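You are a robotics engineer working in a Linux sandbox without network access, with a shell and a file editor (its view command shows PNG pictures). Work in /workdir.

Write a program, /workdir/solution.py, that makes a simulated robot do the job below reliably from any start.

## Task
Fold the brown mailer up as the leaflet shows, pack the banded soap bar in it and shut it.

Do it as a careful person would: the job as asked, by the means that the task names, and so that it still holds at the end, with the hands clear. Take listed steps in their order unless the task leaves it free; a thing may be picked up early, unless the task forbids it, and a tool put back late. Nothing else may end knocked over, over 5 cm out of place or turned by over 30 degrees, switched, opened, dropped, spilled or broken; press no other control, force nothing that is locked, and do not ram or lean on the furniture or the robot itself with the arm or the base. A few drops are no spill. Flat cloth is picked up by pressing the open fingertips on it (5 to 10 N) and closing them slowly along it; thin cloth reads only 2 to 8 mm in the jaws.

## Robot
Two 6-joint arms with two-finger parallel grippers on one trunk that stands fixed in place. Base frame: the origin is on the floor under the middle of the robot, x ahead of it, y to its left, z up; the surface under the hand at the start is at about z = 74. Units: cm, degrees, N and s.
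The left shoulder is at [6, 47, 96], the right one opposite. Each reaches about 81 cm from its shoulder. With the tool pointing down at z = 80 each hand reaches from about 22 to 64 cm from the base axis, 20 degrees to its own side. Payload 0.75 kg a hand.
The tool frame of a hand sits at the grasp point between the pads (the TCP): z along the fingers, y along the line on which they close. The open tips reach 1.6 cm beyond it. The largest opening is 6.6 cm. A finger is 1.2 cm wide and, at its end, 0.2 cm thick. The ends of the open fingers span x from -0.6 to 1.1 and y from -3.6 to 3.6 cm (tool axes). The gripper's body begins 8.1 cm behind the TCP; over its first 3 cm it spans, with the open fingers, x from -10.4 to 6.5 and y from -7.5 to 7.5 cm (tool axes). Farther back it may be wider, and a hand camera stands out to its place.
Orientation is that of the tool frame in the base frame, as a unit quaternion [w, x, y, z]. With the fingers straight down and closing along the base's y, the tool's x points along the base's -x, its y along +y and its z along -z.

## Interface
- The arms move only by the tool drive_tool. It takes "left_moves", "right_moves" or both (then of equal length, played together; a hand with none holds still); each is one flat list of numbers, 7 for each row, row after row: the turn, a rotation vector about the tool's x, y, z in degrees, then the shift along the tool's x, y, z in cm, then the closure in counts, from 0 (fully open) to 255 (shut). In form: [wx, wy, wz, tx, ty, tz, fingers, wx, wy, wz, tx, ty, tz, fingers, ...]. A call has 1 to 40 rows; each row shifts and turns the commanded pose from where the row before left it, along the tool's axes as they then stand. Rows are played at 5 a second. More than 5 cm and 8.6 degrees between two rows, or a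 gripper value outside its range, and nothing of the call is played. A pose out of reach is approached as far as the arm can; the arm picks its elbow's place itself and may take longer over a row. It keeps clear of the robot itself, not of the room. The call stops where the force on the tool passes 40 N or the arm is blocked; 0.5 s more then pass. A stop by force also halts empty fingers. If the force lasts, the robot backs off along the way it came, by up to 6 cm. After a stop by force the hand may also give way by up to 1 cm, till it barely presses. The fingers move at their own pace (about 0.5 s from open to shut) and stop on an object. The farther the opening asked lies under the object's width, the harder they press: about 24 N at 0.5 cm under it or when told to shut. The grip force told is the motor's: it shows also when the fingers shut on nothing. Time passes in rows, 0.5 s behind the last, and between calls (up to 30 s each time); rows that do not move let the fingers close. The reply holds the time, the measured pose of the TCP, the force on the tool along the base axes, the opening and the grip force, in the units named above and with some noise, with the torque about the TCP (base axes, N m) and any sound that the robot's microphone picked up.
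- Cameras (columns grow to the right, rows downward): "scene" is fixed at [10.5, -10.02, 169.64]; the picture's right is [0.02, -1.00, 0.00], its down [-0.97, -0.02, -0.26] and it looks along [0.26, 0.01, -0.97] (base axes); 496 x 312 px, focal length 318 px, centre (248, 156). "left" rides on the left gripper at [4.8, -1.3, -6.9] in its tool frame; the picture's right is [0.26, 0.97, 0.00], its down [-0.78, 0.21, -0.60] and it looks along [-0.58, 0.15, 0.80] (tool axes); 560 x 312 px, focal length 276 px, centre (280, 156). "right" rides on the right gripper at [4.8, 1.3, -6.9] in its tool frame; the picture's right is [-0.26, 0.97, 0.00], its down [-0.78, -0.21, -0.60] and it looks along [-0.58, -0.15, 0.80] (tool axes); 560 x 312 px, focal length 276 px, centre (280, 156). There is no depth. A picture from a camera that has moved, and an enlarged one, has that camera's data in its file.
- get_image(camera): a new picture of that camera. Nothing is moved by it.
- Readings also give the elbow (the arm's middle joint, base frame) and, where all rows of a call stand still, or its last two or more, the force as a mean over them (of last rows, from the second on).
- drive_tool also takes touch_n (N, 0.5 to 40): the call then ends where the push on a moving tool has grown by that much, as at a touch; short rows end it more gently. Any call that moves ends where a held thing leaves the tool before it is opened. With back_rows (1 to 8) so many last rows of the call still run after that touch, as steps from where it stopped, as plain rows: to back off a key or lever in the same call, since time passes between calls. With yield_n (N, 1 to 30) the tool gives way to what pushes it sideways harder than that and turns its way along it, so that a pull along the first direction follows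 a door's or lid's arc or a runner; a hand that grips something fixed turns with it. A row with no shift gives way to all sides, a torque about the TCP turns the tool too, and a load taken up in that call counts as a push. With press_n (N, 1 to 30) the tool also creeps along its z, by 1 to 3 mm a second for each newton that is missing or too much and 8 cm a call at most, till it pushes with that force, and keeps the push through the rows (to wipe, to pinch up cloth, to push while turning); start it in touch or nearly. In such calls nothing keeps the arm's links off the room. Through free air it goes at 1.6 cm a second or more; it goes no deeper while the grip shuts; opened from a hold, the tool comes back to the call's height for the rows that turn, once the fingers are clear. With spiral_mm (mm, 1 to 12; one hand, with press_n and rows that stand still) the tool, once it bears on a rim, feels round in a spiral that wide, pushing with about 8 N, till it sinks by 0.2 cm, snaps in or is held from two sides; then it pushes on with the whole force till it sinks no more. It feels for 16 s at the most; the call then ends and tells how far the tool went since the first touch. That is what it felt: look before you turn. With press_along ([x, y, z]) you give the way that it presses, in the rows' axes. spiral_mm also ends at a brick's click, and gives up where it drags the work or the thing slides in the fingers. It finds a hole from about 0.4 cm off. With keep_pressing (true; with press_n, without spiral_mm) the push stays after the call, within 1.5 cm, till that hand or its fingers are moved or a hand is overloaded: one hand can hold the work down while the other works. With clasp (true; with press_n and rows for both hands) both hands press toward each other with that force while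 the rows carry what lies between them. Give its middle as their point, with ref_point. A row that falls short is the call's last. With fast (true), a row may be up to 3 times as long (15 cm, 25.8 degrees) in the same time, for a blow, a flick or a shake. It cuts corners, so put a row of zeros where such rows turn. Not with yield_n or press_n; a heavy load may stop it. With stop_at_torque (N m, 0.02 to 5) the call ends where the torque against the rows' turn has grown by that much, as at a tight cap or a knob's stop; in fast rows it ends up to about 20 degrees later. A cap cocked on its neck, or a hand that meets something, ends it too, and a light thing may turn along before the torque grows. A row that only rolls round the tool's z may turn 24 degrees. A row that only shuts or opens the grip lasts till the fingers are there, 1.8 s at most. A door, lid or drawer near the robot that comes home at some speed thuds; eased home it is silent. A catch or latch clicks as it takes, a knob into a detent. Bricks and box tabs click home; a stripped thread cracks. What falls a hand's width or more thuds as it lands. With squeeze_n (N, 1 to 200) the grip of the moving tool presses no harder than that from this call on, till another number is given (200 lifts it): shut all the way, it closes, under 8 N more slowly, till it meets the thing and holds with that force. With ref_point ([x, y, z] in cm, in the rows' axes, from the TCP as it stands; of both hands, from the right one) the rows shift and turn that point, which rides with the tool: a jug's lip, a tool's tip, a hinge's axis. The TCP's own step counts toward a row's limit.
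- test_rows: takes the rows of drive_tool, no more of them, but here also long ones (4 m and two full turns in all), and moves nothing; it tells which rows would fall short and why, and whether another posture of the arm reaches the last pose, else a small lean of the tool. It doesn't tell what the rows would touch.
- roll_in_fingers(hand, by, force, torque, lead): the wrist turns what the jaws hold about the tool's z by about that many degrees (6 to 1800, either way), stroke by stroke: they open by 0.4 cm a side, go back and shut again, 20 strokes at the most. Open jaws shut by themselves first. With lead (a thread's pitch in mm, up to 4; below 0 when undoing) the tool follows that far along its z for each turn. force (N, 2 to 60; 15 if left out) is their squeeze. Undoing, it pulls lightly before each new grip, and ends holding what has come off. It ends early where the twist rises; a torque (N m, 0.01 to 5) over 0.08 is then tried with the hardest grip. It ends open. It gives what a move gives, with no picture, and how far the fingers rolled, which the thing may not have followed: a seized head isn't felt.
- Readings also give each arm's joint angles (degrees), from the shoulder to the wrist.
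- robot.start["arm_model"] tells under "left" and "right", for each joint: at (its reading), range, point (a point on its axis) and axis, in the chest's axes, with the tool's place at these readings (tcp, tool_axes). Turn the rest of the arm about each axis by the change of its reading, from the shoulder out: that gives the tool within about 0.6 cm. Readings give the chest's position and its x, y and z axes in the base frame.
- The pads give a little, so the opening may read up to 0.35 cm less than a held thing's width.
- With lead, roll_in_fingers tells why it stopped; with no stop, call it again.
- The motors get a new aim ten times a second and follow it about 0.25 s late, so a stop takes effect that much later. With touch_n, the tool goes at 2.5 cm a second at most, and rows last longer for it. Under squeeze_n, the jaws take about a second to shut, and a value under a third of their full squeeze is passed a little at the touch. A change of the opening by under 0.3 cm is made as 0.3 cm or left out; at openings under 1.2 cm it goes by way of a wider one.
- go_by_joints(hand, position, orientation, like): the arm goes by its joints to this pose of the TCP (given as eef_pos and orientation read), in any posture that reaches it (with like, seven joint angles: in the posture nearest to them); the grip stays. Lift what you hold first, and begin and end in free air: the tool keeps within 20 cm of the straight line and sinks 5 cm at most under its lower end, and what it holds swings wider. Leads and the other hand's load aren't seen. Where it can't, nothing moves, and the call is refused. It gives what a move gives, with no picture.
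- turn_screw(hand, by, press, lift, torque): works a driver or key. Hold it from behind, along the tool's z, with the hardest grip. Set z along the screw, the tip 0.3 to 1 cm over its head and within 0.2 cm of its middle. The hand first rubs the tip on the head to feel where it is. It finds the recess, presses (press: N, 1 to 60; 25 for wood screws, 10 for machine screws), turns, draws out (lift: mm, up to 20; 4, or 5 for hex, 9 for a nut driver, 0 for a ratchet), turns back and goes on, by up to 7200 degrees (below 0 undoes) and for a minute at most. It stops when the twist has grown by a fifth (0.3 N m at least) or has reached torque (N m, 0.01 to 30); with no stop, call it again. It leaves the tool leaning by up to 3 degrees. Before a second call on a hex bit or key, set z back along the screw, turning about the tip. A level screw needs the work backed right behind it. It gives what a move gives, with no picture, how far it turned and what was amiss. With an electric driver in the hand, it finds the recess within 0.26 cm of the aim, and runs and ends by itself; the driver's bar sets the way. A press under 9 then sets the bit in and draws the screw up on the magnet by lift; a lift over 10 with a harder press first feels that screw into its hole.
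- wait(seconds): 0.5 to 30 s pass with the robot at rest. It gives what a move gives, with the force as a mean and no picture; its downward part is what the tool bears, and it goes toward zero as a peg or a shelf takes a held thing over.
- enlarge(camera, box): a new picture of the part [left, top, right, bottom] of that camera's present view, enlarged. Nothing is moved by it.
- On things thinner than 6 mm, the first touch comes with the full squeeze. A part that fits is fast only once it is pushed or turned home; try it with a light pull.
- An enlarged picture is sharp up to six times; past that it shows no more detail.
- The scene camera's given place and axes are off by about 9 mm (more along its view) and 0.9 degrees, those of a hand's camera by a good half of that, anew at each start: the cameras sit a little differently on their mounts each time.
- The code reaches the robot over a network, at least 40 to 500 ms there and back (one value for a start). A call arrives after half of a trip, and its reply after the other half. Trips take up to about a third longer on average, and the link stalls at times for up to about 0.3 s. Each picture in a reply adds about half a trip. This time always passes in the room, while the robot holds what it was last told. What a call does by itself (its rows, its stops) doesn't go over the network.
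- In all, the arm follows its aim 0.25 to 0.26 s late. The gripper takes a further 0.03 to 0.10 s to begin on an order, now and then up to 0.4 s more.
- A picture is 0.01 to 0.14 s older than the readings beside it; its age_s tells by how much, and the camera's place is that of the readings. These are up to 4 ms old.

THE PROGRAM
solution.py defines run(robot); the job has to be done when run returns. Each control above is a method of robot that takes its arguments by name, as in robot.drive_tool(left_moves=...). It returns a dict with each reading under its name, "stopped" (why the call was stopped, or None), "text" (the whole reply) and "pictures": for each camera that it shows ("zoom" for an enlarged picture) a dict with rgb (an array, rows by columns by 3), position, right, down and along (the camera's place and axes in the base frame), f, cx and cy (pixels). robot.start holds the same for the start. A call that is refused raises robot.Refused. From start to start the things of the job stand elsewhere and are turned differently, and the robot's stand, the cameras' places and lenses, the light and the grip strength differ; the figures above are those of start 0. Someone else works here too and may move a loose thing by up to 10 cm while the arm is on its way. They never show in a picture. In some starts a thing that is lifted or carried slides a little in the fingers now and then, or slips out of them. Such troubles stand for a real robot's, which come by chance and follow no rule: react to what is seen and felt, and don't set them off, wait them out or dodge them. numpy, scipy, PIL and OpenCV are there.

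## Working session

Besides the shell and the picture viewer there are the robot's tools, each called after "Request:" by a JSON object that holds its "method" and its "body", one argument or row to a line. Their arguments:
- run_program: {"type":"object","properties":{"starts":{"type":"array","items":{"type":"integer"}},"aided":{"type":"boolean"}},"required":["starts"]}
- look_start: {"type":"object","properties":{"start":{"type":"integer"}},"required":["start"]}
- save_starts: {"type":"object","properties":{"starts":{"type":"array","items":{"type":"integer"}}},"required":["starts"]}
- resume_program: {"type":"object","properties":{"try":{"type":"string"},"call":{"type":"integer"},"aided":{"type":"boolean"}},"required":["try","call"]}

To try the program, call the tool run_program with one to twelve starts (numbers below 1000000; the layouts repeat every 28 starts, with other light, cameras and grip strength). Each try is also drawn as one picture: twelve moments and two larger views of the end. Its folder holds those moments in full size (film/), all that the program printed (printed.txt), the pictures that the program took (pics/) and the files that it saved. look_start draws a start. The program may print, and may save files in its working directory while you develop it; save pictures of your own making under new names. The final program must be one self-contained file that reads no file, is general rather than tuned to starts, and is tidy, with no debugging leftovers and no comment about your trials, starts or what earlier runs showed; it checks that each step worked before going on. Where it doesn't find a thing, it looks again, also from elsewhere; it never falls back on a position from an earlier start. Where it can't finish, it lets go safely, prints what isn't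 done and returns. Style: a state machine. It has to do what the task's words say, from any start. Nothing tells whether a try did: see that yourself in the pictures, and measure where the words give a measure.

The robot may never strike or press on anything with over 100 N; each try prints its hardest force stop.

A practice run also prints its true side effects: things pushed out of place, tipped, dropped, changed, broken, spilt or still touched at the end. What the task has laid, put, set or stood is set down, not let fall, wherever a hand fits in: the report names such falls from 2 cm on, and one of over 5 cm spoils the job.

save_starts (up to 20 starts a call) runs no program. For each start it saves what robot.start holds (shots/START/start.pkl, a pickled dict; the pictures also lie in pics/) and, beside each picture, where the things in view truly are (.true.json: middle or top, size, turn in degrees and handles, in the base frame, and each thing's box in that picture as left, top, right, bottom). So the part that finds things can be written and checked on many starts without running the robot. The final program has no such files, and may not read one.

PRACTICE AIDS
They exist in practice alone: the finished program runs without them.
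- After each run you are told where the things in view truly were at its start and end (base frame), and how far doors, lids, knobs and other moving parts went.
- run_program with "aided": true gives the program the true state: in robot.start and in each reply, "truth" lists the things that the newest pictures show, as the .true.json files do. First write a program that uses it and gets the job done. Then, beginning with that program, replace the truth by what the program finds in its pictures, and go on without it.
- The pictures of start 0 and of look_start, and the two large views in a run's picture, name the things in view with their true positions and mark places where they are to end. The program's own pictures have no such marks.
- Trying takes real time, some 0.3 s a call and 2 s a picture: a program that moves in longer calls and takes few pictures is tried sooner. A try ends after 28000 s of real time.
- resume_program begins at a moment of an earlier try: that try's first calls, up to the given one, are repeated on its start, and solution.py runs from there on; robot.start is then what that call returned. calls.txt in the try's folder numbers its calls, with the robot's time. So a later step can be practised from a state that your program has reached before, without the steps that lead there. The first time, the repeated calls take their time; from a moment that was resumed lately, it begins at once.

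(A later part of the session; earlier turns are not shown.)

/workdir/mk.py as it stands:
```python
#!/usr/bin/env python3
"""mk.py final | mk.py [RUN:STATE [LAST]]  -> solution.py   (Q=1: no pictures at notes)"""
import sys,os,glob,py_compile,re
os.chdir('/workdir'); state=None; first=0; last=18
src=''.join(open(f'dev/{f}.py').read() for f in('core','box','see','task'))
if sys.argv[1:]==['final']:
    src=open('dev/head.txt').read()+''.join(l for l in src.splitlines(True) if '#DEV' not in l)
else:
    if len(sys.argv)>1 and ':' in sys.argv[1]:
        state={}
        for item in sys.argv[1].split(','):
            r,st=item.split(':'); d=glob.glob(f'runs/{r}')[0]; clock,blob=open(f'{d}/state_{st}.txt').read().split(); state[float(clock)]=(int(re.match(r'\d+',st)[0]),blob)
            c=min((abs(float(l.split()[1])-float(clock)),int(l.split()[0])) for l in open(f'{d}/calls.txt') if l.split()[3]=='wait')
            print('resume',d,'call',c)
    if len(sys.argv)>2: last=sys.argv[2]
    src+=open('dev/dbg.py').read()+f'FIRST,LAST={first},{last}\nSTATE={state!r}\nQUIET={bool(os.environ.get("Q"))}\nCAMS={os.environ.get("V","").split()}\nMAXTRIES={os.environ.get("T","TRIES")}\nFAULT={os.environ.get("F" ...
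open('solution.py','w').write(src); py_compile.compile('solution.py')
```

```bash
cd /workdir && sed -n 470,904p dev/task.py
```

```text
            self.hands.travel({name: Aim(box.point(-3, 20 * SIDE[name], 14), self.held(name, *EAR_HANDS[front][0][1:]))})
            self.fold_ear(name, front)
        self.withdraw(other)

    def right_back_wall(self, name):
        """Push the lid from behind till it is upright: short of that the ear stands too high, past it the wing is in the way."""
        box, hands, s = self.box, self.hands, SIDE[name]
        R = self.held(name, 45, 100, 0)

        def aim(angle, force=0.0):
            return self.poke("lid", {"back": angle, "lid": 2}, (19.5, 5 * s), R, force)
        hands.travel({name: aim(60).but(box.way(0, 11 * s, 2))})
        hands.move({name: aim(60)})
        self.together(name, [aim(78, 1), aim(90, 1)], step=1.2)
        self.together(name, [aim(75)], step=1.2)
        hands.move({name: aim(72).but(box.way(0, 11 * s, 2))})
        self.note("left it", name)  #DEV
        box.folds["back"] = 87

    def hold_front(self, name):
        """Keep the front wall upright and the mailer down; gives the aim of the pinch."""
        pinch = self.pinch_front(name, 3.0 * SIDE[name], 26, -1)
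        self.hands.move({name: pinch.but(push=(0, 0, -14))}, free=False)
        return pinch

    def raise_side(self, name):
        """Tip the mailer, slip a finger under the side flap and lift the outer wall."""
        box, hands, other, s = self.box, self.hands, OTHER[name], SIDE[name]

        def fork(angle, load=0.0):
            bend = min(angle / 4, 12) * load
            folds, R = side_folds(name, angle, bend, bend), self.held(name, np.interp(angle, (20, 90), (55, 42)), 95, 0)
            finger, edge = int(np.sign(R[:, 1] @ box.way(0, s, 0))), np.interp(angle, (25, 50), (1, 0))
            return self.on(f"{name} inner", folds, (-1, s * (18.4 + 2 * edge), 0), R, OPEN, at=finger_tip(finger) - 2.5 * edge * UP,
                           push=load * 1.8 * box.frame(f"{name} inner", folds)[0][:, 2])
        pinch, under = self.pinch_front(other, -3.0 * s, 26, -1), fork(25)
        hands.travel({name: under.but(box.way(0, 3.5 * s, 6))})
        hands.move({name: under.but(box.way(0, 3.5 * s, 0))})
        hands.settle(name)
        pivot = 8.97 if box.folds[f"{other} outer"] > 45 else 20.4
        rise = 6.6 - box.point(0, 20.4 * s, 0, f"{name} inner")[2] + TABLE
        lower = self.tip_up(other, pinch, ((-4.6 * s, -pivot * s), (4.6 * s, -pivot * s)), np.degrees(max(rise, 0) / (20.4 + pivot)))
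        hands.move({name: under}, step=1.5)
        self.note("under", name, other)  #DEV
        hands.move({other: lower + [pinch.but(push=(0, 0, -20))]}, step=0.8, free=False)
        self.together(name, [fork(a, 1) for a in np.linspace(25, 93, 7)], step=1.2)
        self.robot.wait(seconds=2)
        self.note("raised", name)  #DEV
        self.together(name, [fork(a) for a in np.linspace(85, 42, 4)], step=2.5)
        box.folds.update(side_folds(name, 50, 5, 3))
        self.withdraw(name, back=5, up=0)
        self.let_go(other, back=8)

    def roll_side(self, name):
        """Push the inner wall over the ears with one finger, till the open jaws stand astride the whole wall."""
        box, hands, s = self.box, self.hands, SIDE[name]

        def axes(tilt):
            early = np.interp(tilt, (12, 18), (0, 1))
            R = box.axes(lean(8 - 7 * early, -s * tilt), (1, 0.2 * s * early, 0))
            return R, int(np.sign(R[:, 1] @ box.way(0, s, 0)))

        def inner(angle, curl, tilt, force, y=19.2):
            (R, finger), x = axes(tilt), np.interp(curl, (80, 135), (-3.0, -1.1))    # at first the camera has to pass in front of the lid
            return self.poke(f"{name} inner", side_folds(name, angle, curl / 2, curl / 2), (x, y * s), R, force, FULL_GAP, -finger)

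        def outer(angle, x, y, tilt, gap):
            R, finger = axes(tilt)
            return self.poke(f"{name} outer", {f"{name} outer": angle}, (x, y * s), R, 2, gap, finger)
        raised, curled = min(box.folds[f"{name} outer"], 65), box.folds[f"{name} top"] + box.folds[f"{name} inner"]
        if curled < 75:
            y = np.interp(curled, (35, 60), (19.2, 17.6))
            way = [inner(raised, min(curled, 10), 20, 1, y), inner((raised + 88) / 2, curled + 5, 20, 1.5, y), inner(88, curled + 15, 18, 2, y)]
            later = (96, 35, 14), (95, 55, 10), (92, 80, 6), (91, 100, 3), (90, 120, 0), (90, 140, 0)
            way += [inner(angle, curl, tilt, 3) for angle, curl, tilt in later if curl > curled + 15]
        else:                                                                        # it was rolled before, and has sprung open
            way = [outer(angle, -3.0, 13.9, 22, FULL_GAP) for angle in np.linspace(raised, 91, 4)]
            way += [outer(91, -3.0, 13.9, 22, 4.4), outer(91, -2.0, 13.0, 0, 4.2), outer(90, -1.1, 11.4, 0, 3.0)]
        behind = way[0].but(box.way(0, 3.0 * s, 0) + 0.5 * UP, push=(0, 0, 0))
        hands.travel({name: behind.but(box.way(0, 2 * s, 6))})
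        hands.move({name: behind})
        self.together(name, way, step=0.8)
        self.note("rolled", name)  #DEV

    def latch_side(self, name):
        """Squeeze the wall flat, lifting the tab over the floor, then draw the tab down till it clicks into its slot."""
        box, hands, arm = self.box, self.hands, self.hands[name]
        squeeze = Aim(box.point(-1.1, 8.5 * SIDE[name], 2.6), box.axes(lean(8, 0), (1, 0, 0)), SHUT)
        hands.clicks = 0
        for _ in range(4):
            hands.move({name: squeeze.but(-0.4 * UP, grip=closure(2.0))}, step=0.4, free=False, squeeze_n=200)
            hands.move({name: squeeze}, free=False, dwell=5)
            self.note("squeezed", name)  #DEV
            if arm.gap < 0.55:
                raise Trouble(f"the {name} wall is not between the fingers")
            if arm.gap > 1.1:
                hands.move({name: squeeze.but(0.3 * UP, push=5 * UP)}, step=0.3, free=False, dwell=3)
                hands.move({name: squeeze}, step=0.3, free=False)
                self.note("lifted", name)  #DEV
            hands.move({name: squeeze}, free=False, dwell=3, squeeze_n=11)
            for depth in (0.8, 1.4):
                if arm.gap < 1.3 and not hands.clicks:
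                    hands.move({name: squeeze.but(-depth * UP, push=-12 * depth * UP)}, step=0.3, free=False, dwell=2)
            hands.move({name: Aim(arm.where(TIP), squeeze.R, SHUT)}, free=False, squeeze_n=200)
            self.note("latched", name)  #DEV
            if hands.clicks:
                box.folds.update(locked_folds(name))
                return
        raise Trouble(f"the {name} tab did not click")

    def fold_side(self, name):
        box, other = self.box, OTHER[name]
        self.hold_front(other)
        if not box.locked(f"{other} outer"):
            self.right_back_wall(name)
        self.roll_side(name)
        self.latch_side(name)
        self.let_go(other, back=8)
        if name == "left":
            self.slide(name, self.site(TURNED))
        self.let_go(name, gap=4.0, back=8)

    # -- packing

    def open_lid(self):
        """Push the lid back, so that it stays out of the way."""
        box, hands, peak = self.box, self.hands, -80

        def aim(angle, force=0.0):
            R = self.held("right", np.interp(-angle, (0, 60), (55, 45)), 5, 0)
            return self.poke("lid", {"lid": angle}, (19.6, -3.5), R, force, face=-1)
        pinch = self.pinch_front("left", 3.0, 26, -1)
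        if (np.abs(box.place - self.site(PACKING)) > (0.5, 0.5, 2.0)).any():
            self.slide("left", self.site(PACKING))
            box, pinch = self.box, hands["left"].aim
        hands.move({"left": pinch.but(push=(0, 0, -14))}, free=False)
        before = aim(20)
        hands.travel({"right": before.but(-8 * before.R[:, 2])})
        hands.move({"right": before})
        self.together("right", [aim(a, 1.5) for a in np.linspace(0, peak, 7)], step=1.2)
        self.robot.wait(seconds=3)
        self.note("opened", "right")  #DEV
        self.together("right", [aim(a) for a in np.linspace(peak + 10, -15, 4)], step=2.5)
        box.folds["lid"] = spring_back(peak)
        self.withdraw("right")
        self.let_go("left", back=8)

    def sight_soap(self):
        """Find the soap bar from afar, then look at it closely from above."""
        hands, eyes = self.hands, self.eyes
        soap = find_soap([eyes.scene_view(eyes.top.point(18, 42), 26)]) or find_soap(self.views[:1])
        places = [soap.centre] if soap else []
        for target in places + [eyes.top.point(depth, across) for depth in (10, 24) for across in (51, 39)]:
            for _ in range(3):
                hands.travel({"right": eyes.stance("right", (8, 45, 0), target + 2 * UP, 27)})
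                soap = find_soap([eyes.hand_view("right")])
                self.say("   soap", soap, self.soap())  #DEV
                if not soap:
                    break
                if soap.miss < 0.25 and np.linalg.norm(soap.centre - target) < 3:
                    return soap
                target = soap.centre
        raise Trouble("the soap bar is not in sight")

    def take_soap(self, soap):
        """Lift the soap bar just off the table; gives how the hand leans on it."""
        hands = self.hands
        point, upright = soap.centre + 1.1 * UP, rz(soap.yaw) @ DOWN
        take = Aim(point, hands["right"].leaned(point, upright), closure(soap.size[1] + 1.1))
        hands.travel({"right": take.but(11 * UP)})
        hands.move({"right": take.but((soap.size[2] + 0.2) * UP)}, step=1.5)
        hands.settle("right")
        if not soap_in_place(soap, self.eyes.hand_view("right")):
            raise Trouble("the soap bar has been moved")
        hands.move({"right": take}, step=0.8)
        self.taken = take.but(grip=SHUT)
        hands.move({"right": self.taken}, free=False, dwell=6, squeeze_n=14)
        self.carry_soap(soap, [self.taken.but(1.5 * UP)], step=0.8)
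        return rotvec(upright.T @ take.R)

    def carry_soap(self, soap, way, **options):
        self.hands.move({"right": way}, **options)
        self.say("   gap", self.hands["right"].gap)  #DEV
        if abs(self.hands["right"].gap - soap.size[1]) > 0.5:
            raise Trouble("the soap bar is not between the fingers")

    def pack_soap(self):
        """Carry the soap bar low to the tray, lift it over the side wall and set it down on the floor."""
        box, hands = self.box, self.hands
        soap = self.sight_soap()
        taken = self.take_soap(soap)
        tilt = np.clip(taken, -24, 24)                                           # with more, the camera would meet the side wall
        height = 7.6 + soap.size[0] / 2 * sin(np.linalg.norm(taken - tilt))      # a tipped bar hangs lower
        put = Aim(box.point(0, abs(tilt[1]) / 20, CARD + 1.1), rz(box.yaw + 90) @ DOWN @ turn(tilt), SHUT)
        beside = put.but(box.way(-1, -21, 1.3))
        lifted = hands["right"].aim
        across = beside.point - lifted.point
        self.carry_soap(soap, [lifted.but(across * min(8 / np.linalg.norm(across), 1)), beside])    # it turns once it is clear of its neighbours
        self.confirm()
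        self.carry_soap(soap, [put.but(box.way(-1, -18, 3)), put.but(box.way(-1, -17, height))], step=1.5)
        self.carry_soap(soap, [put.but(box.way(-1, -5, height)), put.but(height * UP)], step=1.5)
        hands.settle("right")
        self.confirm()
        self.carry_soap(soap, [put.but(0.8 * UP)], step=1.0)
        hands.move({"right": put.but(push=(0, 0, -4))}, step=0.3, free=False)
        self.note("down", "right")  #DEV
        self.taken = None
        hands.move({"right": put.but(grip=closure(5.7))}, free=False, dwell=3, squeeze_n=200)
        hands.move({"right": [put.but(6.5 * UP, grip=None), put.but(box.way(-1, -22, 9), grip=None)]}, step=1.5)

    # -- the lid

    def flap_grip(self, name, panel, angle, grip=SHUT):
        """Aim of a hand that holds the tuck flap or a wing by its faces."""
        s, folds = SIDE[name], {panel: angle}
        spot, slant, camera = ((23.0, 3.8 * s), 60, 1) if panel == "tuck" else ((14.8, 9.7 * s), 63, -1)
        axes = self.box.frame(panel, folds)[0]
        R = tool_axes(axes @ vec(-cos(slant), -s * sin(slant), 0), axes @ vec(camera, 0, 0))
        return self.on(panel, folds, (*spot, CARD / 2), R, grip)

    def take_flap(self, name, panel):
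        angle = self.box.folds[panel]
        self.approach({name: self.flap_grip(name, panel, angle, closure(5.0))}, near=0.0)
        self.shut_on_card(name, self.flap_grip(name, panel, angle))

    def twist(self, name, panel, peak):
        """Turn a held flap about its crease, and ease it back."""
        box, hands, rest = self.box, self.hands, spring_back(peak) - 2
        hands.move({name: [self.flap_grip(name, panel, a) for a in np.linspace(box.folds[panel], peak, 12)]}, step=1.2, free=False)
        self.robot.wait(seconds=3)
        self.note("twisted", name)  #DEV
        hands.move({name: [self.flap_grip(name, panel, a) for a in np.linspace(peak, rest, 5)]}, step=2.0, free=False)
        box.folds[panel] = rest

    def crimp(self, name):
        """Push a half-folded wing over with one finger, squeeze it onto the lid and let it spring back."""
        box, hands, s, panel = self.box, self.hands, SIDE[name], f"{name} wing"
        lid, lever = box.frame("lid")[0], 3.1
        R = tool_axes(lid @ vec(-sin(18), -s * cos(18), 0), -lid[:, 0])
        finger = int(np.sign(R[:, 1] @ lid[:, 2]))

        def aim(angle, force=0.0):
            gap = lever * sin(max(angle, 90)) + np.interp(angle, (95, 115), (1.5, 0.5))
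            return self.poke(panel, {panel: angle}, (15.2, s * (7.72 + lever)), R, 0, gap, finger).but(push=-force * s * lid[:, 1])

        def jaws(gap):
            return self.on("lid", {}, (15.2, s * (7.72 - lever), gap / 2), R, closure(gap))
        begin = min(box.folds[panel], 60)
        self.approach({name: aim(begin - 25)}, back=2.5, near=0.0)
        hands.move({name: [aim(a, 4) for a in np.linspace(begin, 130, 7)]}, step=0.8, free=False)
        hands.move({name: [aim(150, 2), jaws(1.1)]}, step=0.8, free=False)
        self.robot.wait(seconds=3)
        self.note("crimped", name)  #DEV
        hands.move({name: [jaws(4.5), jaws(FULL_GAP).but(-0.5 * lid[:, 2])]}, step=0.5, free=False)
        box.folds[panel] = 94
        self.withdraw(name, back=7, up=0)

    def fold_tuck(self):
        """The tuck flap stays short of square, so that it springs against the front wall and keeps the lid shut."""
        name, other = HANDS if self.slanting else HANDS[::-1]
        self.take_flap(other, f"{other} wing")
        self.take_flap(name, "tuck")
        self.twist(name, "tuck", 120)
        self.let_go(name)
        self.let_go(other)

    def turn_wings(self):
        for name in HANDS:
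            self.take_flap(name, f"{name} wing")
        for name in HANDS:
            if self.box.folds[f"{name} wing"] < WING_TURNED:
                self.twist(name, f"{name} wing", 100)
        for name in HANDS:
            self.let_go(name)

    def fold_wing(self, name):
        other = OTHER[name]
        self.take_flap(other, f"{other} wing")
        self.crimp(name)
        self.let_go(other, back=7)

    def lower_lid(self):
        """Push the lid over from behind, so that it comes to rest leaning forward."""
        box, hands = self.box, self.hands

        def aim(lid, force=0.0):
            R = self.held("right", np.interp(lid, (-40, 50), (55, 40)), np.interp(lid, (-40, 50), (108, 100)), 0)
            return self.poke("lid", {"lid": lid}, (18.8, -2.5), R, force)
        self.hold_left_wall()
        begin = box.folds["lid"]
        hands.travel({"right": aim(begin - 14).but(box.way(0, -11, 1))})
        hands.move({"right": aim(begin - 14)}, step=1.5)
        hands.move({"right": [aim(a, 1.2) for a in np.linspace(begin, 60, 9)]}, step=1.2, free=False)
        self.robot.wait(seconds=2)
        self.note("lowered", "right", "left")  #DEV
        hands.move({"right": [aim(a) for a in (45, 30, 12)]}, step=1.5, free=False)
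        box.folds["lid"] = 24
        hands.move({"right": aim(12).but(6 * UP)})
        self.leave_left_wall()

    def astride(self, lid, tuck=None, front=3.2, force=0.0, drive=0.0, tilt=0.0):
        """Aim of the right hand with one fingertip on the lid and the other on the tuck flap, or open if `tuck` is None."""
        box, folds = self.box, {"lid": lid, "tuck": tuck or 180 - lid}
        rear, sideways = box.point(17.9, 1.5, 0, "lid", folds), box.way(0, 1, 0)
        across = rear - box.point(20.6 + front, 1.5, 0, "tuck", folds) if tuck else FULL_GAP * box.way(cos(tilt), 0, sin(tilt))
        gap, R = np.linalg.norm(across), tool_axes(cos(20) * cross(sideways, unit(across)) + sin(20) * sideways, -sideways)
        return Aim(rear, R, closure(gap), at=finger_tip(int(np.sign(R[:, 1] @ across)), gap) - (0.5, 0, 0),
                   push=force * box.frame("lid", folds)[0][:, 2] + box.way(drive, 0, 0))

    def bear_on_lid(self, way, leeway):
        self.hands.move({"right": way}, step=0.5, free=False, dwell=2)
        self.note("bear", "right", "left")  #DEV
        if np.linalg.norm(self.hands["right"].miss()) > leeway:
            raise Trouble("the lid does not come down")

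    def tuck_in(self):
        """Pinch the tuck flap in while the lid comes down, till it is behind the front wall."""
        self.hold_left_wall()
        lid, tuck = min(self.box.folds["lid"] + 5, 50), min(self.box.folds["tuck"], 90)
        self.approach({"right": self.astride(lid, tuck)}, back=3.0)
        self.bear_on_lid([self.astride(lid, tuck), self.astride(max(lid, 42), tuck + 6, force=2)], 2.0)
        pinch = np.linspace((max(lid, 44), tuck + 14, 1.0), (54, 113, 3.4), 5)
        self.bear_on_lid([self.astride(a, t, force=2, drive=drive) for a, t, drive in pinch], 2.0)
        down = [self.astride(a, 113, front, force=2, drive=3) for a, front in ((58, 3.2), (63, 3.0), (68, 2.5), (72, 2.0))]
        self.bear_on_lid([*down, self.astride(74, force=3)], 2.5)
        self.leave_left_wall()

    def shut_lid(self):
        """Tuck the flap in, unless it is in, and press the lid home."""
        lid, self.pressed = self.box.folds["lid"], False
        if lid < 60 or self.box.folds["tuck"] < 80:
            self.tuck_in()
        else:
            self.approach({"right": self.astride(min(lid - 6, 78))})
        self.bear_on_lid([self.astride(80, force=4), self.astride(90, force=5, tilt=-5), self.astride(90, force=16, tilt=-5)], 2.0)
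        self.robot.wait(seconds=3)
        self.pressed = self.hands["right"].miss()[2] < 0.6
        self.box.folds.update(lid=91, tuck=88)
        self.withdraw("right")
        self.robot.wait(seconds=5)


# ---------------------------------------------------------------- the state machine

State = namedtuple("State", "task place act parts done needs", defaults=[()])
TRIES = 7


def folded(**ranges):
    """Test that these panels' folds lie within their ranges."""
    return lambda job: all(low <= job.box.folds[panel.replace("_", " ")] <= high for panel, (low, high) in ranges.items())


def ears_state(side):
    ears = {f"{side} {wall} ear": (least, 130) for wall, least in EAR_IN.items()}
    return State(f"fold the {side} ears in", CORNERING, lambda job: job.fold_ears(side), ["front", "back", *ears], folded(**ears))


def side_states(side, place):
    def raised(job):
        outer, top, inner = (job.box.folds[panel] for panel in side_folds(side, *LOCKED))
        return outer + 0.3 * (top + inner) > 30
    return [State(f"raise the {side} wall", place, lambda job: job.raise_side(side), [f"{side} outer", "front"], raised, [f"fold the {side} ears in"]),
            State(f"roll the {side} wall in", place, lambda job: job.fold_side(side), [side, "front", "back"],
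                  lambda job: job.box.locked(f"{side} outer"), [f"raise the {side} wall"])]


def wing_state(side):
    return State(f"fold the {side} wing", PACKING, lambda job: job.fold_wing(side), ["lid", f"{side} wing"],
                 folded(**{f"{side} wing": (82, 120)}), ["turn the wings in"])


STATES = {state.task: state for state in (
    State("find the flat mailer", None, Job.survey, [], lambda job: True),
    State("lift the front wall", PRYING, Job.lift_front, ["front"], folded(front=(17, 110))),
    State("fold the front wall up", FOLDING, Job.fold_front, ["front"], folded(front=(62, 110)), ["lift the front wall"]),
    State("raise the back wall", FOLDING, Job.raise_back, ["front", "back", "lid"], folded(back=(60, 110))),
    State("crease the back wall", FOLDING, Job.crease_back, ["back", "lid", "left back ear", "right back ear"],
          folded(back=(78, 110)), ["raise the back wall"]),
    ears_state("left"),
    ears_state("right"),
    *side_states("left", CORNERING),
    *side_states("right", TURNED),
    State("open the lid wide", None, Job.open_lid, ["lid"], folded(lid=(-60, -33))),
    State("pack the soap bar", PACKING, Job.pack_soap, ["lid"], lambda job: soap_inside(job.box, job.views)),
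    State("fold the tuck flap", PACKING, Job.fold_tuck, ["lid", "tuck"], folded(tuck=(52, 90))),
    State("turn the wings in", PACKING, Job.turn_wings, ["lid", "left wing", "right wing"],
          folded(left_wing=(WING_TURNED, 120), right_wing=(WING_TURNED, 120))),
    wing_state("right"),
    wing_state("left"),
    State("bring the lid forward", PACKING, Job.lower_lid, ["lid"], folded(lid=(10, 120))),
    State("shut the lid", PACKING, Job.shut_lid, ["closure"], lambda job: job.pressed and job.box.folds["lid"] > 86, ["bring the lid forward"]),
)}


def attempt(job, state, tries):
    """One go at a state: put the mailer in place, act, look; tells whether the state's work is seen done."""
    try:
        if state.place is not None:
            job.bring_to(job.site(state.place), exactly=tries > 2)
        state.act(job)
        job.look(*state.parts)
    except (Trouble, job.robot.Refused) as trouble:
        print(f"{state.task}: {trouble}")
        job.say("TROUBLE", state.task, trouble)  #DEV
        job.note("trouble", force=True)  #DEV
        job.back_off()
        if not job.box:
            return False
        job.look(*state.parts)
    return state.done(job)


def work_through(job, agenda):
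    """Take the states in turn. One that fails is tried again, after those before it whose work has come undone."""
    tries = Counter()
    while agenda and tries[agenda[0]] < TRIES:
        state = STATES[agenda[0]]
        job.begin(state.task, tries[state.task])  #DEV
        tries[state.task] += 1
        if attempt(job, state, tries[state.task]):
            del agenda[0]
        else:
            agenda[:0] = [task for task in state.needs if not STATES[task].done(job)]


def run(robot):
    job, agenda = Job(robot), list(STATES)
    try:
        work_through(job, agenda)
    except (Lost, Trouble, robot.Refused) as trouble:
        print(trouble)
        with suppress(Trouble, robot.Refused):
            job.back_off()
    print("not done: " + ", ".join(agenda) if agenda else "the soap bar is packed and the mailer is shut")
```

```bash
cd /workdir && ./mk.py final && wc solution.py && grep -n "DEV\|self.say\|self.note\|truth\|open(" solution.py | head; python3 -m pyflakes solution.py 2>&1 | head; cat res.py; ls runs | tail -5
```

```text
 1782 10956 90044 solution.py
python3.13: No module named pyflakes
#!/usr/bin/env python3
"""res.py [RUN]: retries, troubles and result of each start of a run"""
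import sys,glob,re,os
runs=sorted(glob.glob('/workdir/runs/*')); n=sys.argv[1] if len(sys.argv)>1 else os.path.basename(runs[-1])[:3]
for d in sorted(glob.glob(f'/workdir/runs/{n}*')):
    print('#',os.path.basename(d))
    if not os.path.exists(d+'/out.txt'): print(open(d+'/printed.txt').read()); continue
    L=open(d+'/out.txt').read().splitlines(); last=''
    for i,l in enumerate(L):
        if l.startswith('['): last=l
        if '(try' in l: print('   ',last[:170]); print(l)
        elif l.startswith(('TROUBLE','END','   calibrated')) or ('!!' in l and 'click' not in l): print(l[:170])
        elif l.startswith('RESULT'): print('   ',last[:170]); print(l)
125_start111
126_start111
127_start60
128_start60
129_start81
```

Request:
{"method": "run_program", "body": {
  "starts": [200,201,202,203,204,205,206,207,208,209,210,211]
}}

```text
start 200: the program ran to its end; ended at 1281 s after 617 calls; force stops 0; side effects: none; picture: runs/130_start200/film.png
truly, at the start (base frame, cm): brown mailer middle [33.5, -5.4, 74.1], turned -75.0 degrees; banded soap bar middle [48.6, -24.6, 75.5], turned 178.0 degrees; brown mailer inside top [33.9, -5.3, 74.3], turned -75.0 degrees; guest soap middle [44.8, -37.0, 76.7], turned -93.0 degrees; guest soap middle [38.8, -37.0, 76.7], turned -88.0 degrees; guest soap middle [32.8, -37.0, 76.7], turned -92.0 degrees; brown mailer left outer wall middle [30.4, 5.8, 74.1], turned to -0.0 degrees (shut 90.0, open 0.0); brown mailer left back ear middle [38.1, 7.1, 74.1], turned to 0.0 degrees (shut 90.0, open 0.0); brown mailer back wall middle [41.1, -3.2, 74.1], turned to -0.0 degrees (shut 90.0, open 0.0); brown mailer left wall top middle [29.6, 8.8, 74.1], turned to -0.0 degrees (shut 90.0, open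 0.0); brown mailer right inner wall middle [38.2, -22.4, 74.1], turned to -0.0 degrees (shut 90.0, open 0.0); brown mailer left front ear middle [23.2, 2.9, 74.1], turned to -0.0 degrees (shut 90.0, open 0.0); brown mailer front wall middle [25.9, -7.5, 74.1], turned to 0.0 degrees (shut 90.0, open 0.0); brown mailer left inner wall middle [28.8, 11.7, 74.1], turned to -0.0 degrees (shut 90.0, open 0.0); brown mailer left lid wing middle [46.1, 8.2, 74.1], turned to 0.0 degrees (shut 90.0, open 0.0); brown mailer right wall top middle [37.4, -19.5, 74.1], turned to -0.0 degrees (shut 90.0, open 0.0)
truly, at the end (base frame, cm): guest soap middle [32.8, -37.0, 76.7], turned -92.0 degrees; guest soap middle [26.8, -37.0, 76.7], turned -87.0 degrees; guest soap middle [38.8, -37.0, 76.7], turned -88.0 degrees; brown mailer right wall top middle [32.5, -12.5, 79.7], turned to 81.0 degrees (shut 90.0, open 0.0); guest soap middle [44.8, -37.0, 76.7], turned -93.0 degrees; brown mailer right outer wall middle [32.5, -12.9, 76.9], turned to 89.6 degrees (shut 90.0, open 0.0); brown mailer right inner wall middle [32.5, -12.2, 77.1], turned to 98.1 degrees (shut 90.0, open 0.0); brown mailer right lid wing middle [32.6, -11.6, 77.4], turned to 94.2 degrees (shut 90.0, open 0.0); brown mailer left wall top middle [32.2, 4.5, 79.7], turned to 79.8 degrees (shut 90.0, open 0.0); brown mailer left outer wall middle [32.2, 4.8, 76.9], turned to 89.6 degrees (shut 90.0, open 0.0); brown mailer lid middle [32.4, -4.0, 79.4], turned to 91.3 degrees (shut 90.0, open 0.0); brown mailer left inner wall middle [32.2, 4.1, 77.1], turned to 99.3 degrees (shut 90.0, open 0.0); brown mailer front wall middle [27.2, -4.1, 76.9], turned to 89.1 degrees (shut 90.0, open 0.0); brown mailer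 tuck flap middle [27.5, -4.1, 76.8], turned to 88.3 degrees (shut 90.0, open 0.0); brown mailer back wall middle [37.4, -3.9, 76.9], turned to 91.4 degrees (shut 90.0, open 0.0); washcloth middle [34.1, -57.7, 76.0], its own corners [[35.4, -57.5, 74.5], [42.8, -65.9, 74.5], [22.0, -57.0, 74.5], [34.5, -43.8, 74.6]], 40% lying open
truly, parts that move: brown mailer left outer wall turns from 90 (shut) to 0 (open) degrees: -0 at the start, -1.9 to 90.5 on the way, 89.6 at the end; brown mailer left back ear turns from 90 (shut) to 0 (open) degrees: 0 at the start, -30.1 to 137.7 on the way, 89.5 at the end; brown mailer back wall turns from 90 (shut) to 0 (open) degrees: -0 at the start, -0 to 148.8 on the way, 91.4 at the end; brown mailer left wall top turns from 90 (shut) to 0 (open) degrees: -0 at the start, -0.5 to 97.9 on the way, 79.8 at the end; brown mailer right inner wall turns from 90 (shut) to 0 (open) degrees: -0 at the start, -0 to 111.7 on the way, 98.1 at the end; brown mailer left front ear turns from 90 (shut) to 0 (open) degrees: -0 at the start, -10.5 to 151.2 on the way, 89.4 at the end; brown mailer front wall turns from 90 (shut) to 0 (open) degrees: 0 at the start, 0 to 139.8 on the way, 89.1 at the end; brown mailer left inner wall turns from 90 (shut) to 0 (open) degrees: -0 at the start, -0.3 to 110.3 on the way, 99.3 at the end
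the soap bar is packed and the mailer is shut

start 201: the program ran to its end; ended at 1162 s after 593 calls; force stops 0; side effects: none; picture: runs/130_start201/film.png
truly, at the start (base frame, cm): brown mailer middle [32.4, -4.2, 74.1], turned -85.0 degrees; banded soap bar middle [46.8, -27.5, 75.5], turned 14.0 degrees; brown mailer inside top [32.8, -4.1, 74.3], turned -85.0 degrees; guest soap middle [44.8, -37.0, 76.7], turned -93.0 degrees; guest soap middle [38.8, -37.0, 76.7], turned -88.0 degrees; guest soap middle [32.8, -37.0, 76.7], turned -92.0 degrees; guest soap middle [26.8, -37.0, 76.7], turned -87.0 degrees; brown mailer right inner wall middle [33.9, -21.8, 74.1], turned to -0.0 degrees (shut 90.0, open 0.0); brown mailer left front ear middle [23.7, 5.8, 74.1], turned to -0.0 degrees (shut 90.0, open 0.0); brown mailer left outer wall middle [31.4, 7.4, 74.1], turned to -0.0 degrees (shut 90.0, open 0.0); brown mailer right wall top middle [33.6, -18.8, 74.1], turned to -0.0 degrees (shut 90.0, open 0.0); brown mailer front wall middle [24.5, -4.9, 74.1], turned to 0.0 degrees (shut 90.0, open 0.0); brown mailer left wall top middle [31.1, 10.5, 74.1], turned to -0.0 degrees (shut 90.0, open 0.0); brown mailer right back ear middle [41.0, -14.2, 74.1], turned to 0.0 degrees (shut 90.0, open 0.0); brown mailer right lid wing middle [48.8, -12.5, 74.1], turned to 0.0 degrees (shut 90.0, open 0.0); brown mailer left inner wall middle [30.8, 13.4, 74.1], turned to -0.0 degrees (shut 90.0, open 0.0)
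truly, at the end (base frame, cm): guest soap middle [32.8, -37.0, 76.7], turned -92.0 degrees; guest soap middle [26.8, -37.0, 76.7], turned -87.0 degrees; guest soap middle [38.8, -37.0, 76.7], turned -88.0 degrees; brown mailer right wall top middle [31.5, -12.3, 79.7], turned to 80.1 degrees (shut 90.0, open 0.0); guest soap middle [44.8, -37.0, 76.7], turned -93.0 degrees; brown mailer right outer wall middle [31.5, -12.6, 76.9], turned to 89.6 degrees (shut 90.0, open 0.0); brown mailer right inner wall middle [31.5, -11.9, 77.1], turned to 99.1 degrees (shut 90.0, open 0.0); brown mailer right lid wing middle [31.6, -11.4, 77.4], turned to 92.0 degrees (shut 90.0, open 0.0); brown mailer left wall top middle [31.6, 4.8, 79.7], turned to 80.5 degrees (shut 90.0, open 0.0); brown mailer lid middle [31.6, -3.7, 79.4], turned to 91.3 degrees (shut 90.0, open 0.0); brown mailer left outer wall middle [31.6, 5.1, 76.9], turned to 89.6 degrees (shut 90.0, open 0.0); brown mailer left inner wall middle [31.6, 4.4, 77.1], turned to 98.6 degrees (shut 90.0, open 0.0); brown mailer tuck flap middle [26.7, -3.7, 76.8], turned to 88.2 degrees (shut 90.0, open 0.0); brown mailer front wall middle [26.4, -3.7, 76.9], turned to 89.1 degrees (shut 90.0, open 0.0); brown mailer back wall middle [36.6, -3.8, 76.9], turned to 91.3 degrees (shut 90.0, open 0.0); washcloth middle [34.1, -57.7, 76.0], its own corners [[35.4, -57.5, 74.5], [42.8, -65.9, 74.5], [22.0, -57.0, 74.5], [34.5, -43.8, 74.6]], 40% lying open
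truly, parts that move: brown mailer right inner wall turns from 90 (shut) to 0 (open) degrees: -0 at the start, -0 to 111.7 on the way, 99.1 at the end; brown mailer left front ear turns from 90 (shut) to 0 (open) degrees: -0 at the start, -9 to 147.7 on the way, 89.4 at the end; brown mailer left outer wall turns from 90 (shut) to 0 (open) degrees: -0 at the start, -0 to 90.5 on the way, 89.6 at the end; brown mailer right wall top turns from 90 (shut) to 0 (open) degrees: -0 at the start, -0.3 to 98.2 on the way, 80.1 at the end; brown mailer front wall turns from 90 (shut) to 0 (open) degrees: 0 at the start, 0 to 139 on the way, 89.1 at the end; brown mailer left wall top turns from 90 (shut) to 0 (open) degrees: -0 at the start, -0.2 to 97 on the way, 80.5 at the end; brown mailer right back ear turns from 90 (shut) to 0 (open) degrees: 0 at the start, -28 to 138.9 on the way, 89.5 at the end; brown mailer right lid wing turns from 90 (shut) to 0 (open) degrees: 0 at the start, -0.8 to 162.3 on the way, 92 at the end
the soap bar is packed and the mailer is shut

start 202: the program ran to its end; ended at 1334 s after 621 calls; force stops 0; side effects: none; picture: runs/130_start202/film.png
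truly, at the start (base frame, cm): brown mailer middle [36.9, -3.6, 74.1], turned -101.0 degrees; banded soap bar middle [39.4, -32.4, 75.5], turned 11.0 degrees; brown mailer inside top [37.2, -3.7, 74.3], turned -101.0 degrees; brown mailer left front ear middle [31.4, 8.4, 74.1], turned to -0.0 degrees (shut 90.0, open 0.0); brown mailer left outer wall middle [39.1, 7.8, 74.1], turned to -0.0 degrees (shut 90.0, open 0.0); brown mailer left wall top middle [39.7, 10.8, 74.1], turned to -0.0 degrees (shut 90.0, open 0.0); guest soap middle [38.8, -42.0, 76.7], turned -88.0 degrees; guest soap middle [44.8, -42.0, 76.7], turned -93.0 degrees; brown mailer left inner wall middle [40.3, 13.7, 74.1], turned to -0.0 degrees (shut 90.0, open 0.0); brown mailer right inner wall middle [33.4, -21.0, 74.1], turned to -0.0 degrees (shut 90.0, open 0.0); guest soap middle [32.8, -42.0, 76.7], turned -92.0 degrees; brown mailer front wall middle [29.1, -2.1, 74.1], turned to 0.0 degrees (shut 90.0, open 0.0); brown mailer right wall top middle [34.0, -18.0, 74.1], turned to -0.0 degrees (shut 90.0, open 0.0); brown mailer left back ear middle [46.6, 5.4, 74.1], turned to 0.0 degrees (shut 90.0, open 0.0); brown mailer right back ear middle [42.3, -15.7, 74.1], turned to 0.0 degrees (shut 90.0, open 0.0); brown mailer right outer wall middle [34.6, -15.0, 74.1], turned to -0.0 degrees (shut 90.0, open 0.0)
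truly, at the end (base frame, cm): guest soap middle [32.8, -42.0, 76.7], turned -92.0 degrees; guest soap middle [26.8, -42.0, 76.7], turned -87.0 degrees; guest soap middle [38.8, -42.0, 76.7], turned -88.0 degrees; brown mailer right wall top middle [32.8, -15.9, 79.7], turned to 80.6 degrees (shut 90.0, open 0.0); guest soap middle [44.8, -42.0, 76.7], turned -93.0 degrees; brown mailer right outer wall middle [32.8, -16.2, 76.9], turned to 89.6 degrees (shut 90.0, open 0.0); brown mailer right inner wall middle [32.8, -15.5, 77.1], turned to 98.5 degrees (shut 90.0, open 0.0); brown mailer right lid wing middle [32.9, -14.9, 77.4], turned to 94.8 degrees (shut 90.0, open 0.0); brown mailer left wall top middle [32.6, 1.2, 79.7], turned to 80.6 degrees (shut 90.0, open 0.0); brown mailer left outer wall middle [32.6, 1.5, 76.9], turned to 89.6 degrees (shut 90.0, open 0.0); brown mailer lid middle [32.7, -7.4, 79.4], turned to 91.3 degrees (shut 90.0, open 0.0); brown mailer left inner wall middle [32.6, 0.8, 77.1], turned to 98.5 degrees (shut 90.0, open 0.0); brown mailer tuck flap middle [27.8, -7.4, 76.8], turned to 88.2 degrees (shut 90.0, open 0.0); brown mailer front wall middle [27.5, -7.5, 76.9], turned to 89.1 degrees (shut 90.0, open 0.0); brown mailer back wall middle [37.8, -7.3, 76.9], turned to 91.4 degrees (shut 90.0, open 0.0); washcloth middle [34.1, -62.7, 76.0], its own corners [[35.4, -62.5, 74.5], [42.8, -70.9, 74.5], [22.0, -62.0, 74.5], [34.5, -48.8, 74.6]], 40% lying open
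truly, parts that move: brown mailer left front ear turns from 90 (shut) to 0 (open) degrees: -0 at the start, -9.1 to 148.3 on the way, 89.4 at the end; brown mailer left outer wall turns from 90 (shut) to 0 (open) degrees: -0 at the start, -0 to 90.5 on the way, 89.6 at the end; brown mailer left wall top turns from 90 (shut) to 0 (open) degrees: -0 at the start, -0 to 98.1 on the way, 80.6 at the end; brown mailer left inner wall turns from 90 (shut) to 0 (open) degrees: -0 at the start, -0 to 111.5 on the way, 98.5 at the end; brown mailer right inner wall turns from 90 (shut) to 0 (open) degrees: -0 at the start, -0 to 110.1 on the way, 98.5 at the end; brown mailer front wall turns from 90 (shut) to 0 (open) degrees: 0 at the start, 0 to 139.1 on the way, 89.1 at the end; brown mailer right wall top turns from 90 (shut) to 0 (open) degrees: -0 at the start, -0.3 to 98.3 on the way, 80.6 at the end; brown mailer left back ear turns from 90 (shut) to 0 (open) degrees: 0 at the start, -30.4 to 139.9 on the way, 89.5 at the end
the soap bar is packed and the mailer is shut

start 203: the program ran to its end; ended at 1218 s after 555 calls; force stops 0; side effects: none; picture: runs/130_start203/film.png
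truly, at the start (base frame, cm): brown mailer middle [26.8, -5.1, 74.1], turned -92.0 degrees; banded soap bar middle [35.9, -32.7, 75.5], turned 170.0 degrees; brown mailer inside top [27.2, -5.1, 74.3], turned -92.0 degrees; guest soap middle [38.8, -42.0, 76.7], turned -88.0 degrees; guest soap middle [32.8, -42.0, 76.7], turned -92.0 degrees; guest soap middle [44.8, -42.0, 76.7], turned -93.0 degrees; guest soap middle [26.8, -42.0, 76.7], turned -87.0 degrees; brown mailer left back ear middle [34.9, 5.4, 74.1], turned to 0.0 degrees (shut 90.0, open 0.0); brown mailer left lid wing middle [42.8, 4.2, 74.1], turned to 0.0 degrees (shut 90.0, open 0.0); brown mailer back wall middle [34.7, -5.3, 74.1], turned to -0.0 degrees (shut 90.0, open 0.0); brown mailer left outer wall middle [27.1, 6.5, 74.1], turned to -0.0 degrees (shut 90.0, open 0.0); brown mailer left wall top middle [27.2, 9.6, 74.1], turned to -0.0 degrees (shut 90.0, open 0.0); brown mailer lid middle [42.5, -5.5, 74.1], turned to -0.0 degrees (shut 90.0, open 0.0); brown mailer left inner wall middle [27.3, 12.6, 74.1], turned to -0.0 degrees (shut 90.0, open 0.0); brown mailer left front ear middle [19.4, 5.9, 74.1], turned to -0.0 degrees (shut 90.0, open 0.0); brown mailer tuck flap middle [49.8, -5.7, 74.1], turned to -0.0 degrees (shut 90.0, open 0.0)
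truly, at the end (base frame, cm): guest soap middle [32.8, -42.0, 76.7], turned -92.0 degrees; guest soap middle [26.8, -42.0, 76.7], turned -87.0 degrees; guest soap middle [38.8, -42.0, 76.7], turned -88.0 degrees; brown mailer right wall top middle [33.6, -15.9, 79.7], turned to 80.6 degrees (shut 90.0, open 0.0); guest soap middle [44.8, -42.0, 76.7], turned -93.0 degrees; brown mailer right outer wall middle [33.7, -16.3, 76.9], turned to 89.6 degrees (shut 90.0, open 0.0); brown mailer right inner wall middle [33.6, -15.5, 77.1], turned to 98.5 degrees (shut 90.0, open 0.0); brown mailer right lid wing middle [33.7, -14.9, 77.4], turned to 95.1 degrees (shut 90.0, open 0.0); brown mailer left wall top middle [32.8, 1.1, 79.7], turned to 81.5 degrees (shut 90.0, open 0.0); brown mailer left outer wall middle [32.8, 1.4, 76.9], turned to 89.5 degrees (shut 90.0, open 0.0); brown mailer lid middle [33.3, -7.4, 79.4], turned to 91.5 degrees (shut 90.0, open 0.0); brown mailer left inner wall middle [32.8, 0.7, 77.1], turned to 97.7 degrees (shut 90.0, open 0.0); brown mailer front wall middle [28.0, -7.7, 76.9], turned to 89.2 degrees (shut 90.0, open 0.0); brown mailer tuck flap middle [28.3, -7.7, 76.8], turned to 88.0 degrees (shut 90.0, open 0.0); brown mailer back wall middle [38.3, -7.2, 76.9], turned to 91.2 degrees (shut 90.0, open 0.0); washcloth middle [34.1, -62.7, 76.0], its own corners [[35.4, -62.5, 74.5], [42.9, -70.9, 74.5], [22.1, -62.0, 74.5], [34.6, -48.8, 74.6]], 40% lying open
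truly, parts that move: brown mailer left back ear turns from 90 (shut) to 0 (open) degrees: 0 at the start, -31.5 to 137.8 on the way, 89.5 at the end; brown mailer left lid wing turns from 90 (shut) to 0 (open) degrees: 0 at the start, -0.4 to 168.7 on the way, 94.4 at the end; brown mailer back wall turns from 90 (shut) to 0 (open) degrees: -0 at the start, -0 to 149.1 on the way, 91.2 at the end; brown mailer left outer wall turns from 90 (shut) to 0 (open) degrees: -0 at the start, -0 to 90.5 on the way, 89.5 at the end; brown mailer left wall top turns from 90 (shut) to 0 (open) degrees: -0 at the start, -0 to 98.1 on the way, 81.5 at the end; brown mailer lid turns from 90 (shut) to 0 (open) degrees: -0 at the start, -75.7 to 91.5 on the way, 91.5 at the end; brown mailer left inner wall turns from 90 (shut) to 0 (open) degrees: -0 at the start, -0 to 109.6 on the way, 97.7 at the end; brown mailer left front ear turns from 90 (shut) to 0 (open) degrees: -0 at the start, -8.8 to 151.2 on the way, 89.4 at the end
the soap bar is packed and the mailer is shut

start 204: the program ran to its end; ended at 1358 s after 581 calls; force stops 0; side effects: none; picture: runs/130_start204/film.png
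truly, at the start (base frame, cm): brown mailer middle [34.1, -1.8, 74.1], turned -106.0 degrees; banded soap bar middle [29.1, -28.4, 75.5], turned 2.0 degrees; brown mailer inside top [34.5, -1.9, 74.3], turned -106.0 degrees; guest soap middle [38.8, -37.0, 76.7], turned -88.0 degrees; guest soap middle [32.8, -37.0, 76.7], turned -92.0 degrees; guest soap middle [44.8, -37.0, 76.7], turned -93.0 degrees; guest soap middle [26.8, -37.0, 76.7], turned -87.0 degrees; brown mailer left outer wall middle [37.3, 9.3, 74.1], turned to -0.0 degrees (shut 90.0, open 0.0); brown mailer left front ear middle [29.6, 10.7, 74.1], turned to -0.0 degrees (shut 90.0, open 0.0); brown mailer left wall top middle [38.2, 12.3, 74.1], turned to -0.0 degrees (shut 90.0, open 0.0); brown mailer front wall middle [26.5, 0.4, 74.1], turned to 0.0 degrees (shut 90.0, open 0.0); brown mailer left back ear middle [44.5, 6.3, 74.1], turned to 0.0 degrees (shut 90.0, open 0.0); brown mailer right inner wall middle [29.1, -18.8, 74.1], turned to -0.0 degrees (shut 90.0, open 0.0); brown mailer back wall middle [41.7, -4.1, 74.1], turned to -0.0 degrees (shut 90.0, open 0.0); brown mailer right back ear middle [38.5, -14.3, 74.1], turned to 0.0 degrees (shut 90.0, open 0.0); brown mailer left inner wall middle [39.0, 15.1, 74.1], turned to -0.0 degrees (shut 90.0, open 0.0)
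truly, at the end (base frame, cm): guest soap middle [32.8, -37.0, 76.7], turned -92.0 degrees; guest soap middle [26.8, -37.0, 76.7], turned -87.0 degrees; guest soap middle [38.8, -37.0, 76.7], turned -88.0 degrees; guest soap middle [44.8, -37.0, 76.7], turned -93.0 degrees; brown mailer right wall top middle [33.3, -11.5, 79.7], turned to 79.9 degrees (shut 90.0, open 0.0); brown mailer right outer wall middle [33.3, -11.8, 76.9], turned to 89.6 degrees (shut 90.0, open 0.0); brown mailer right inner wall middle [33.2, -11.1, 77.1], turned to 99.2 degrees (shut 90.0, open 0.0); brown mailer right lid wing middle [33.3, -10.5, 77.4], turned to 94.2 degrees (shut 90.0, open 0.0); brown mailer left wall top middle [32.6, 5.6, 79.7], turned to 80.8 degrees (shut 90.0, open 0.0); brown mailer left outer wall middle [32.6, 5.9, 76.9], turned to 89.6 degrees (shut 90.0, open 0.0); brown mailer left inner wall middle [32.6, 5.2, 77.1], turned to 98.4 degrees (shut 90.0, open 0.0); brown mailer lid middle [33.0, -3.0, 79.4], turned to 91.5 degrees (shut 90.0, open 0.0); brown mailer front wall middle [27.7, -3.2, 76.9], turned to 89.3 degrees (shut 90.0, open 0.0); brown mailer tuck flap middle [28.0, -3.1, 76.8], turned to 88.0 degrees (shut 90.0, open 0.0); brown mailer back wall middle [38.0, -2.8, 76.9], turned to 91.2 degrees (shut 90.0, open 0.0); washcloth middle [34.1, -57.7, 76.0], its own corners [[35.4, -57.5, 74.5], [42.8, -65.9, 74.5], [22.0, -57.0, 74.5], [34.5, -43.8, 74.6]], 40% lying open
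truly, parts that move: brown mailer left outer wall turns from 90 (shut) to 0 (open) degrees: -0 at the start, -0 to 90.5 on the way, 89.6 at the end; brown mailer left front ear turns from 90 (shut) to 0 (open) degrees: -0 at the start, -8.8 to 148.7 on the way, 89.4 at the end; brown mailer left wall top turns from 90 (shut) to 0 (open) degrees: -0 at the start, -0 to 98.1 on the way, 80.8 at the end; brown mailer front wall turns from 90 (shut) to 0 (open) degrees: 0 at the start, 0 to 139 on the way, 89.3 at the end; brown mailer left back ear turns from 90 (shut) to 0 (open) degrees: 0 at the start, -27.8 to 142.2 on the way, 89.5 at the end; brown mailer right inner wall turns from 90 (shut) to 0 (open) degrees: -0 at the start, -0 to 110.2 on the way, 99.2 at the end; brown mailer back wall turns from 90 (shut) to 0 (open) degrees: -0 at the start, -0 to 148.2 on the way, 91.2 at the end; brown mailer right back ear turns from 90 (shut) to 0 (open) degrees: 0 at the start, -27.8 to 144.2 on the way, 89.5 at the end
the soap bar is packed and the mailer is shut

start 205: the program ran to its end; ended at 1305 s after 618 calls; force stops 0; side effects: none; picture: runs/130_start205/film.png
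truly, at the start (base frame, cm): brown mailer middle [33.7, 0.8, 74.1], turned -55.0 degrees; banded soap bar middle [41.2, -26.3, 75.5], turned -168.0 degrees; brown mailer inside top [34.0, 1.0, 74.3], turned -55.0 degrees; brown mailer left back ear middle [34.0, 14.1, 74.1], turned to 0.0 degrees (shut 90.0, open 0.0); brown mailer left outer wall middle [27.1, 10.4, 74.1], turned to -0.0 degrees (shut 90.0, open 0.0); brown mailer back wall middle [40.2, 5.3, 74.1], turned to -0.0 degrees (shut 90.0, open 0.0); brown mailer left wall top middle [25.3, 12.9, 74.1], turned to -0.0 degrees (shut 90.0, open 0.0); brown mailer left lid wing middle [41.1, 17.7, 74.1], turned to 0.0 degrees (shut 90.0, open 0.0); brown mailer left inner wall middle [23.6, 15.4, 74.1], turned to -0.0 degrees (shut 90.0, open 0.0); brown mailer lid middle [46.6, 9.7, 74.1], turned to -0.0 degrees (shut 90.0, open 0.0); brown mailer left front ear middle [21.2, 5.2, 74.1], turned to -0.0 degrees (shut 90.0, open 0.0); brown mailer front wall middle [27.2, -3.7, 74.1], turned to 0.0 degrees (shut 90.0, open 0.0); brown mailer right front ear middle [33.4, -12.4, 74.1], turned to -0.0 degrees (shut 90.0, open 0.0); brown mailer tuck flap middle [52.6, 13.9, 74.1], turned to -0.0 degrees (shut 90.0, open 0.0); brown mailer right back ear middle [46.2, -3.6, 74.1], turned to 0.0 degrees (shut 90.0, open 0.0); brown mailer right lid wing middle [52.1, 1.8, 74.1], turned to 0.0 degrees (shut 90.0, open 0.0)
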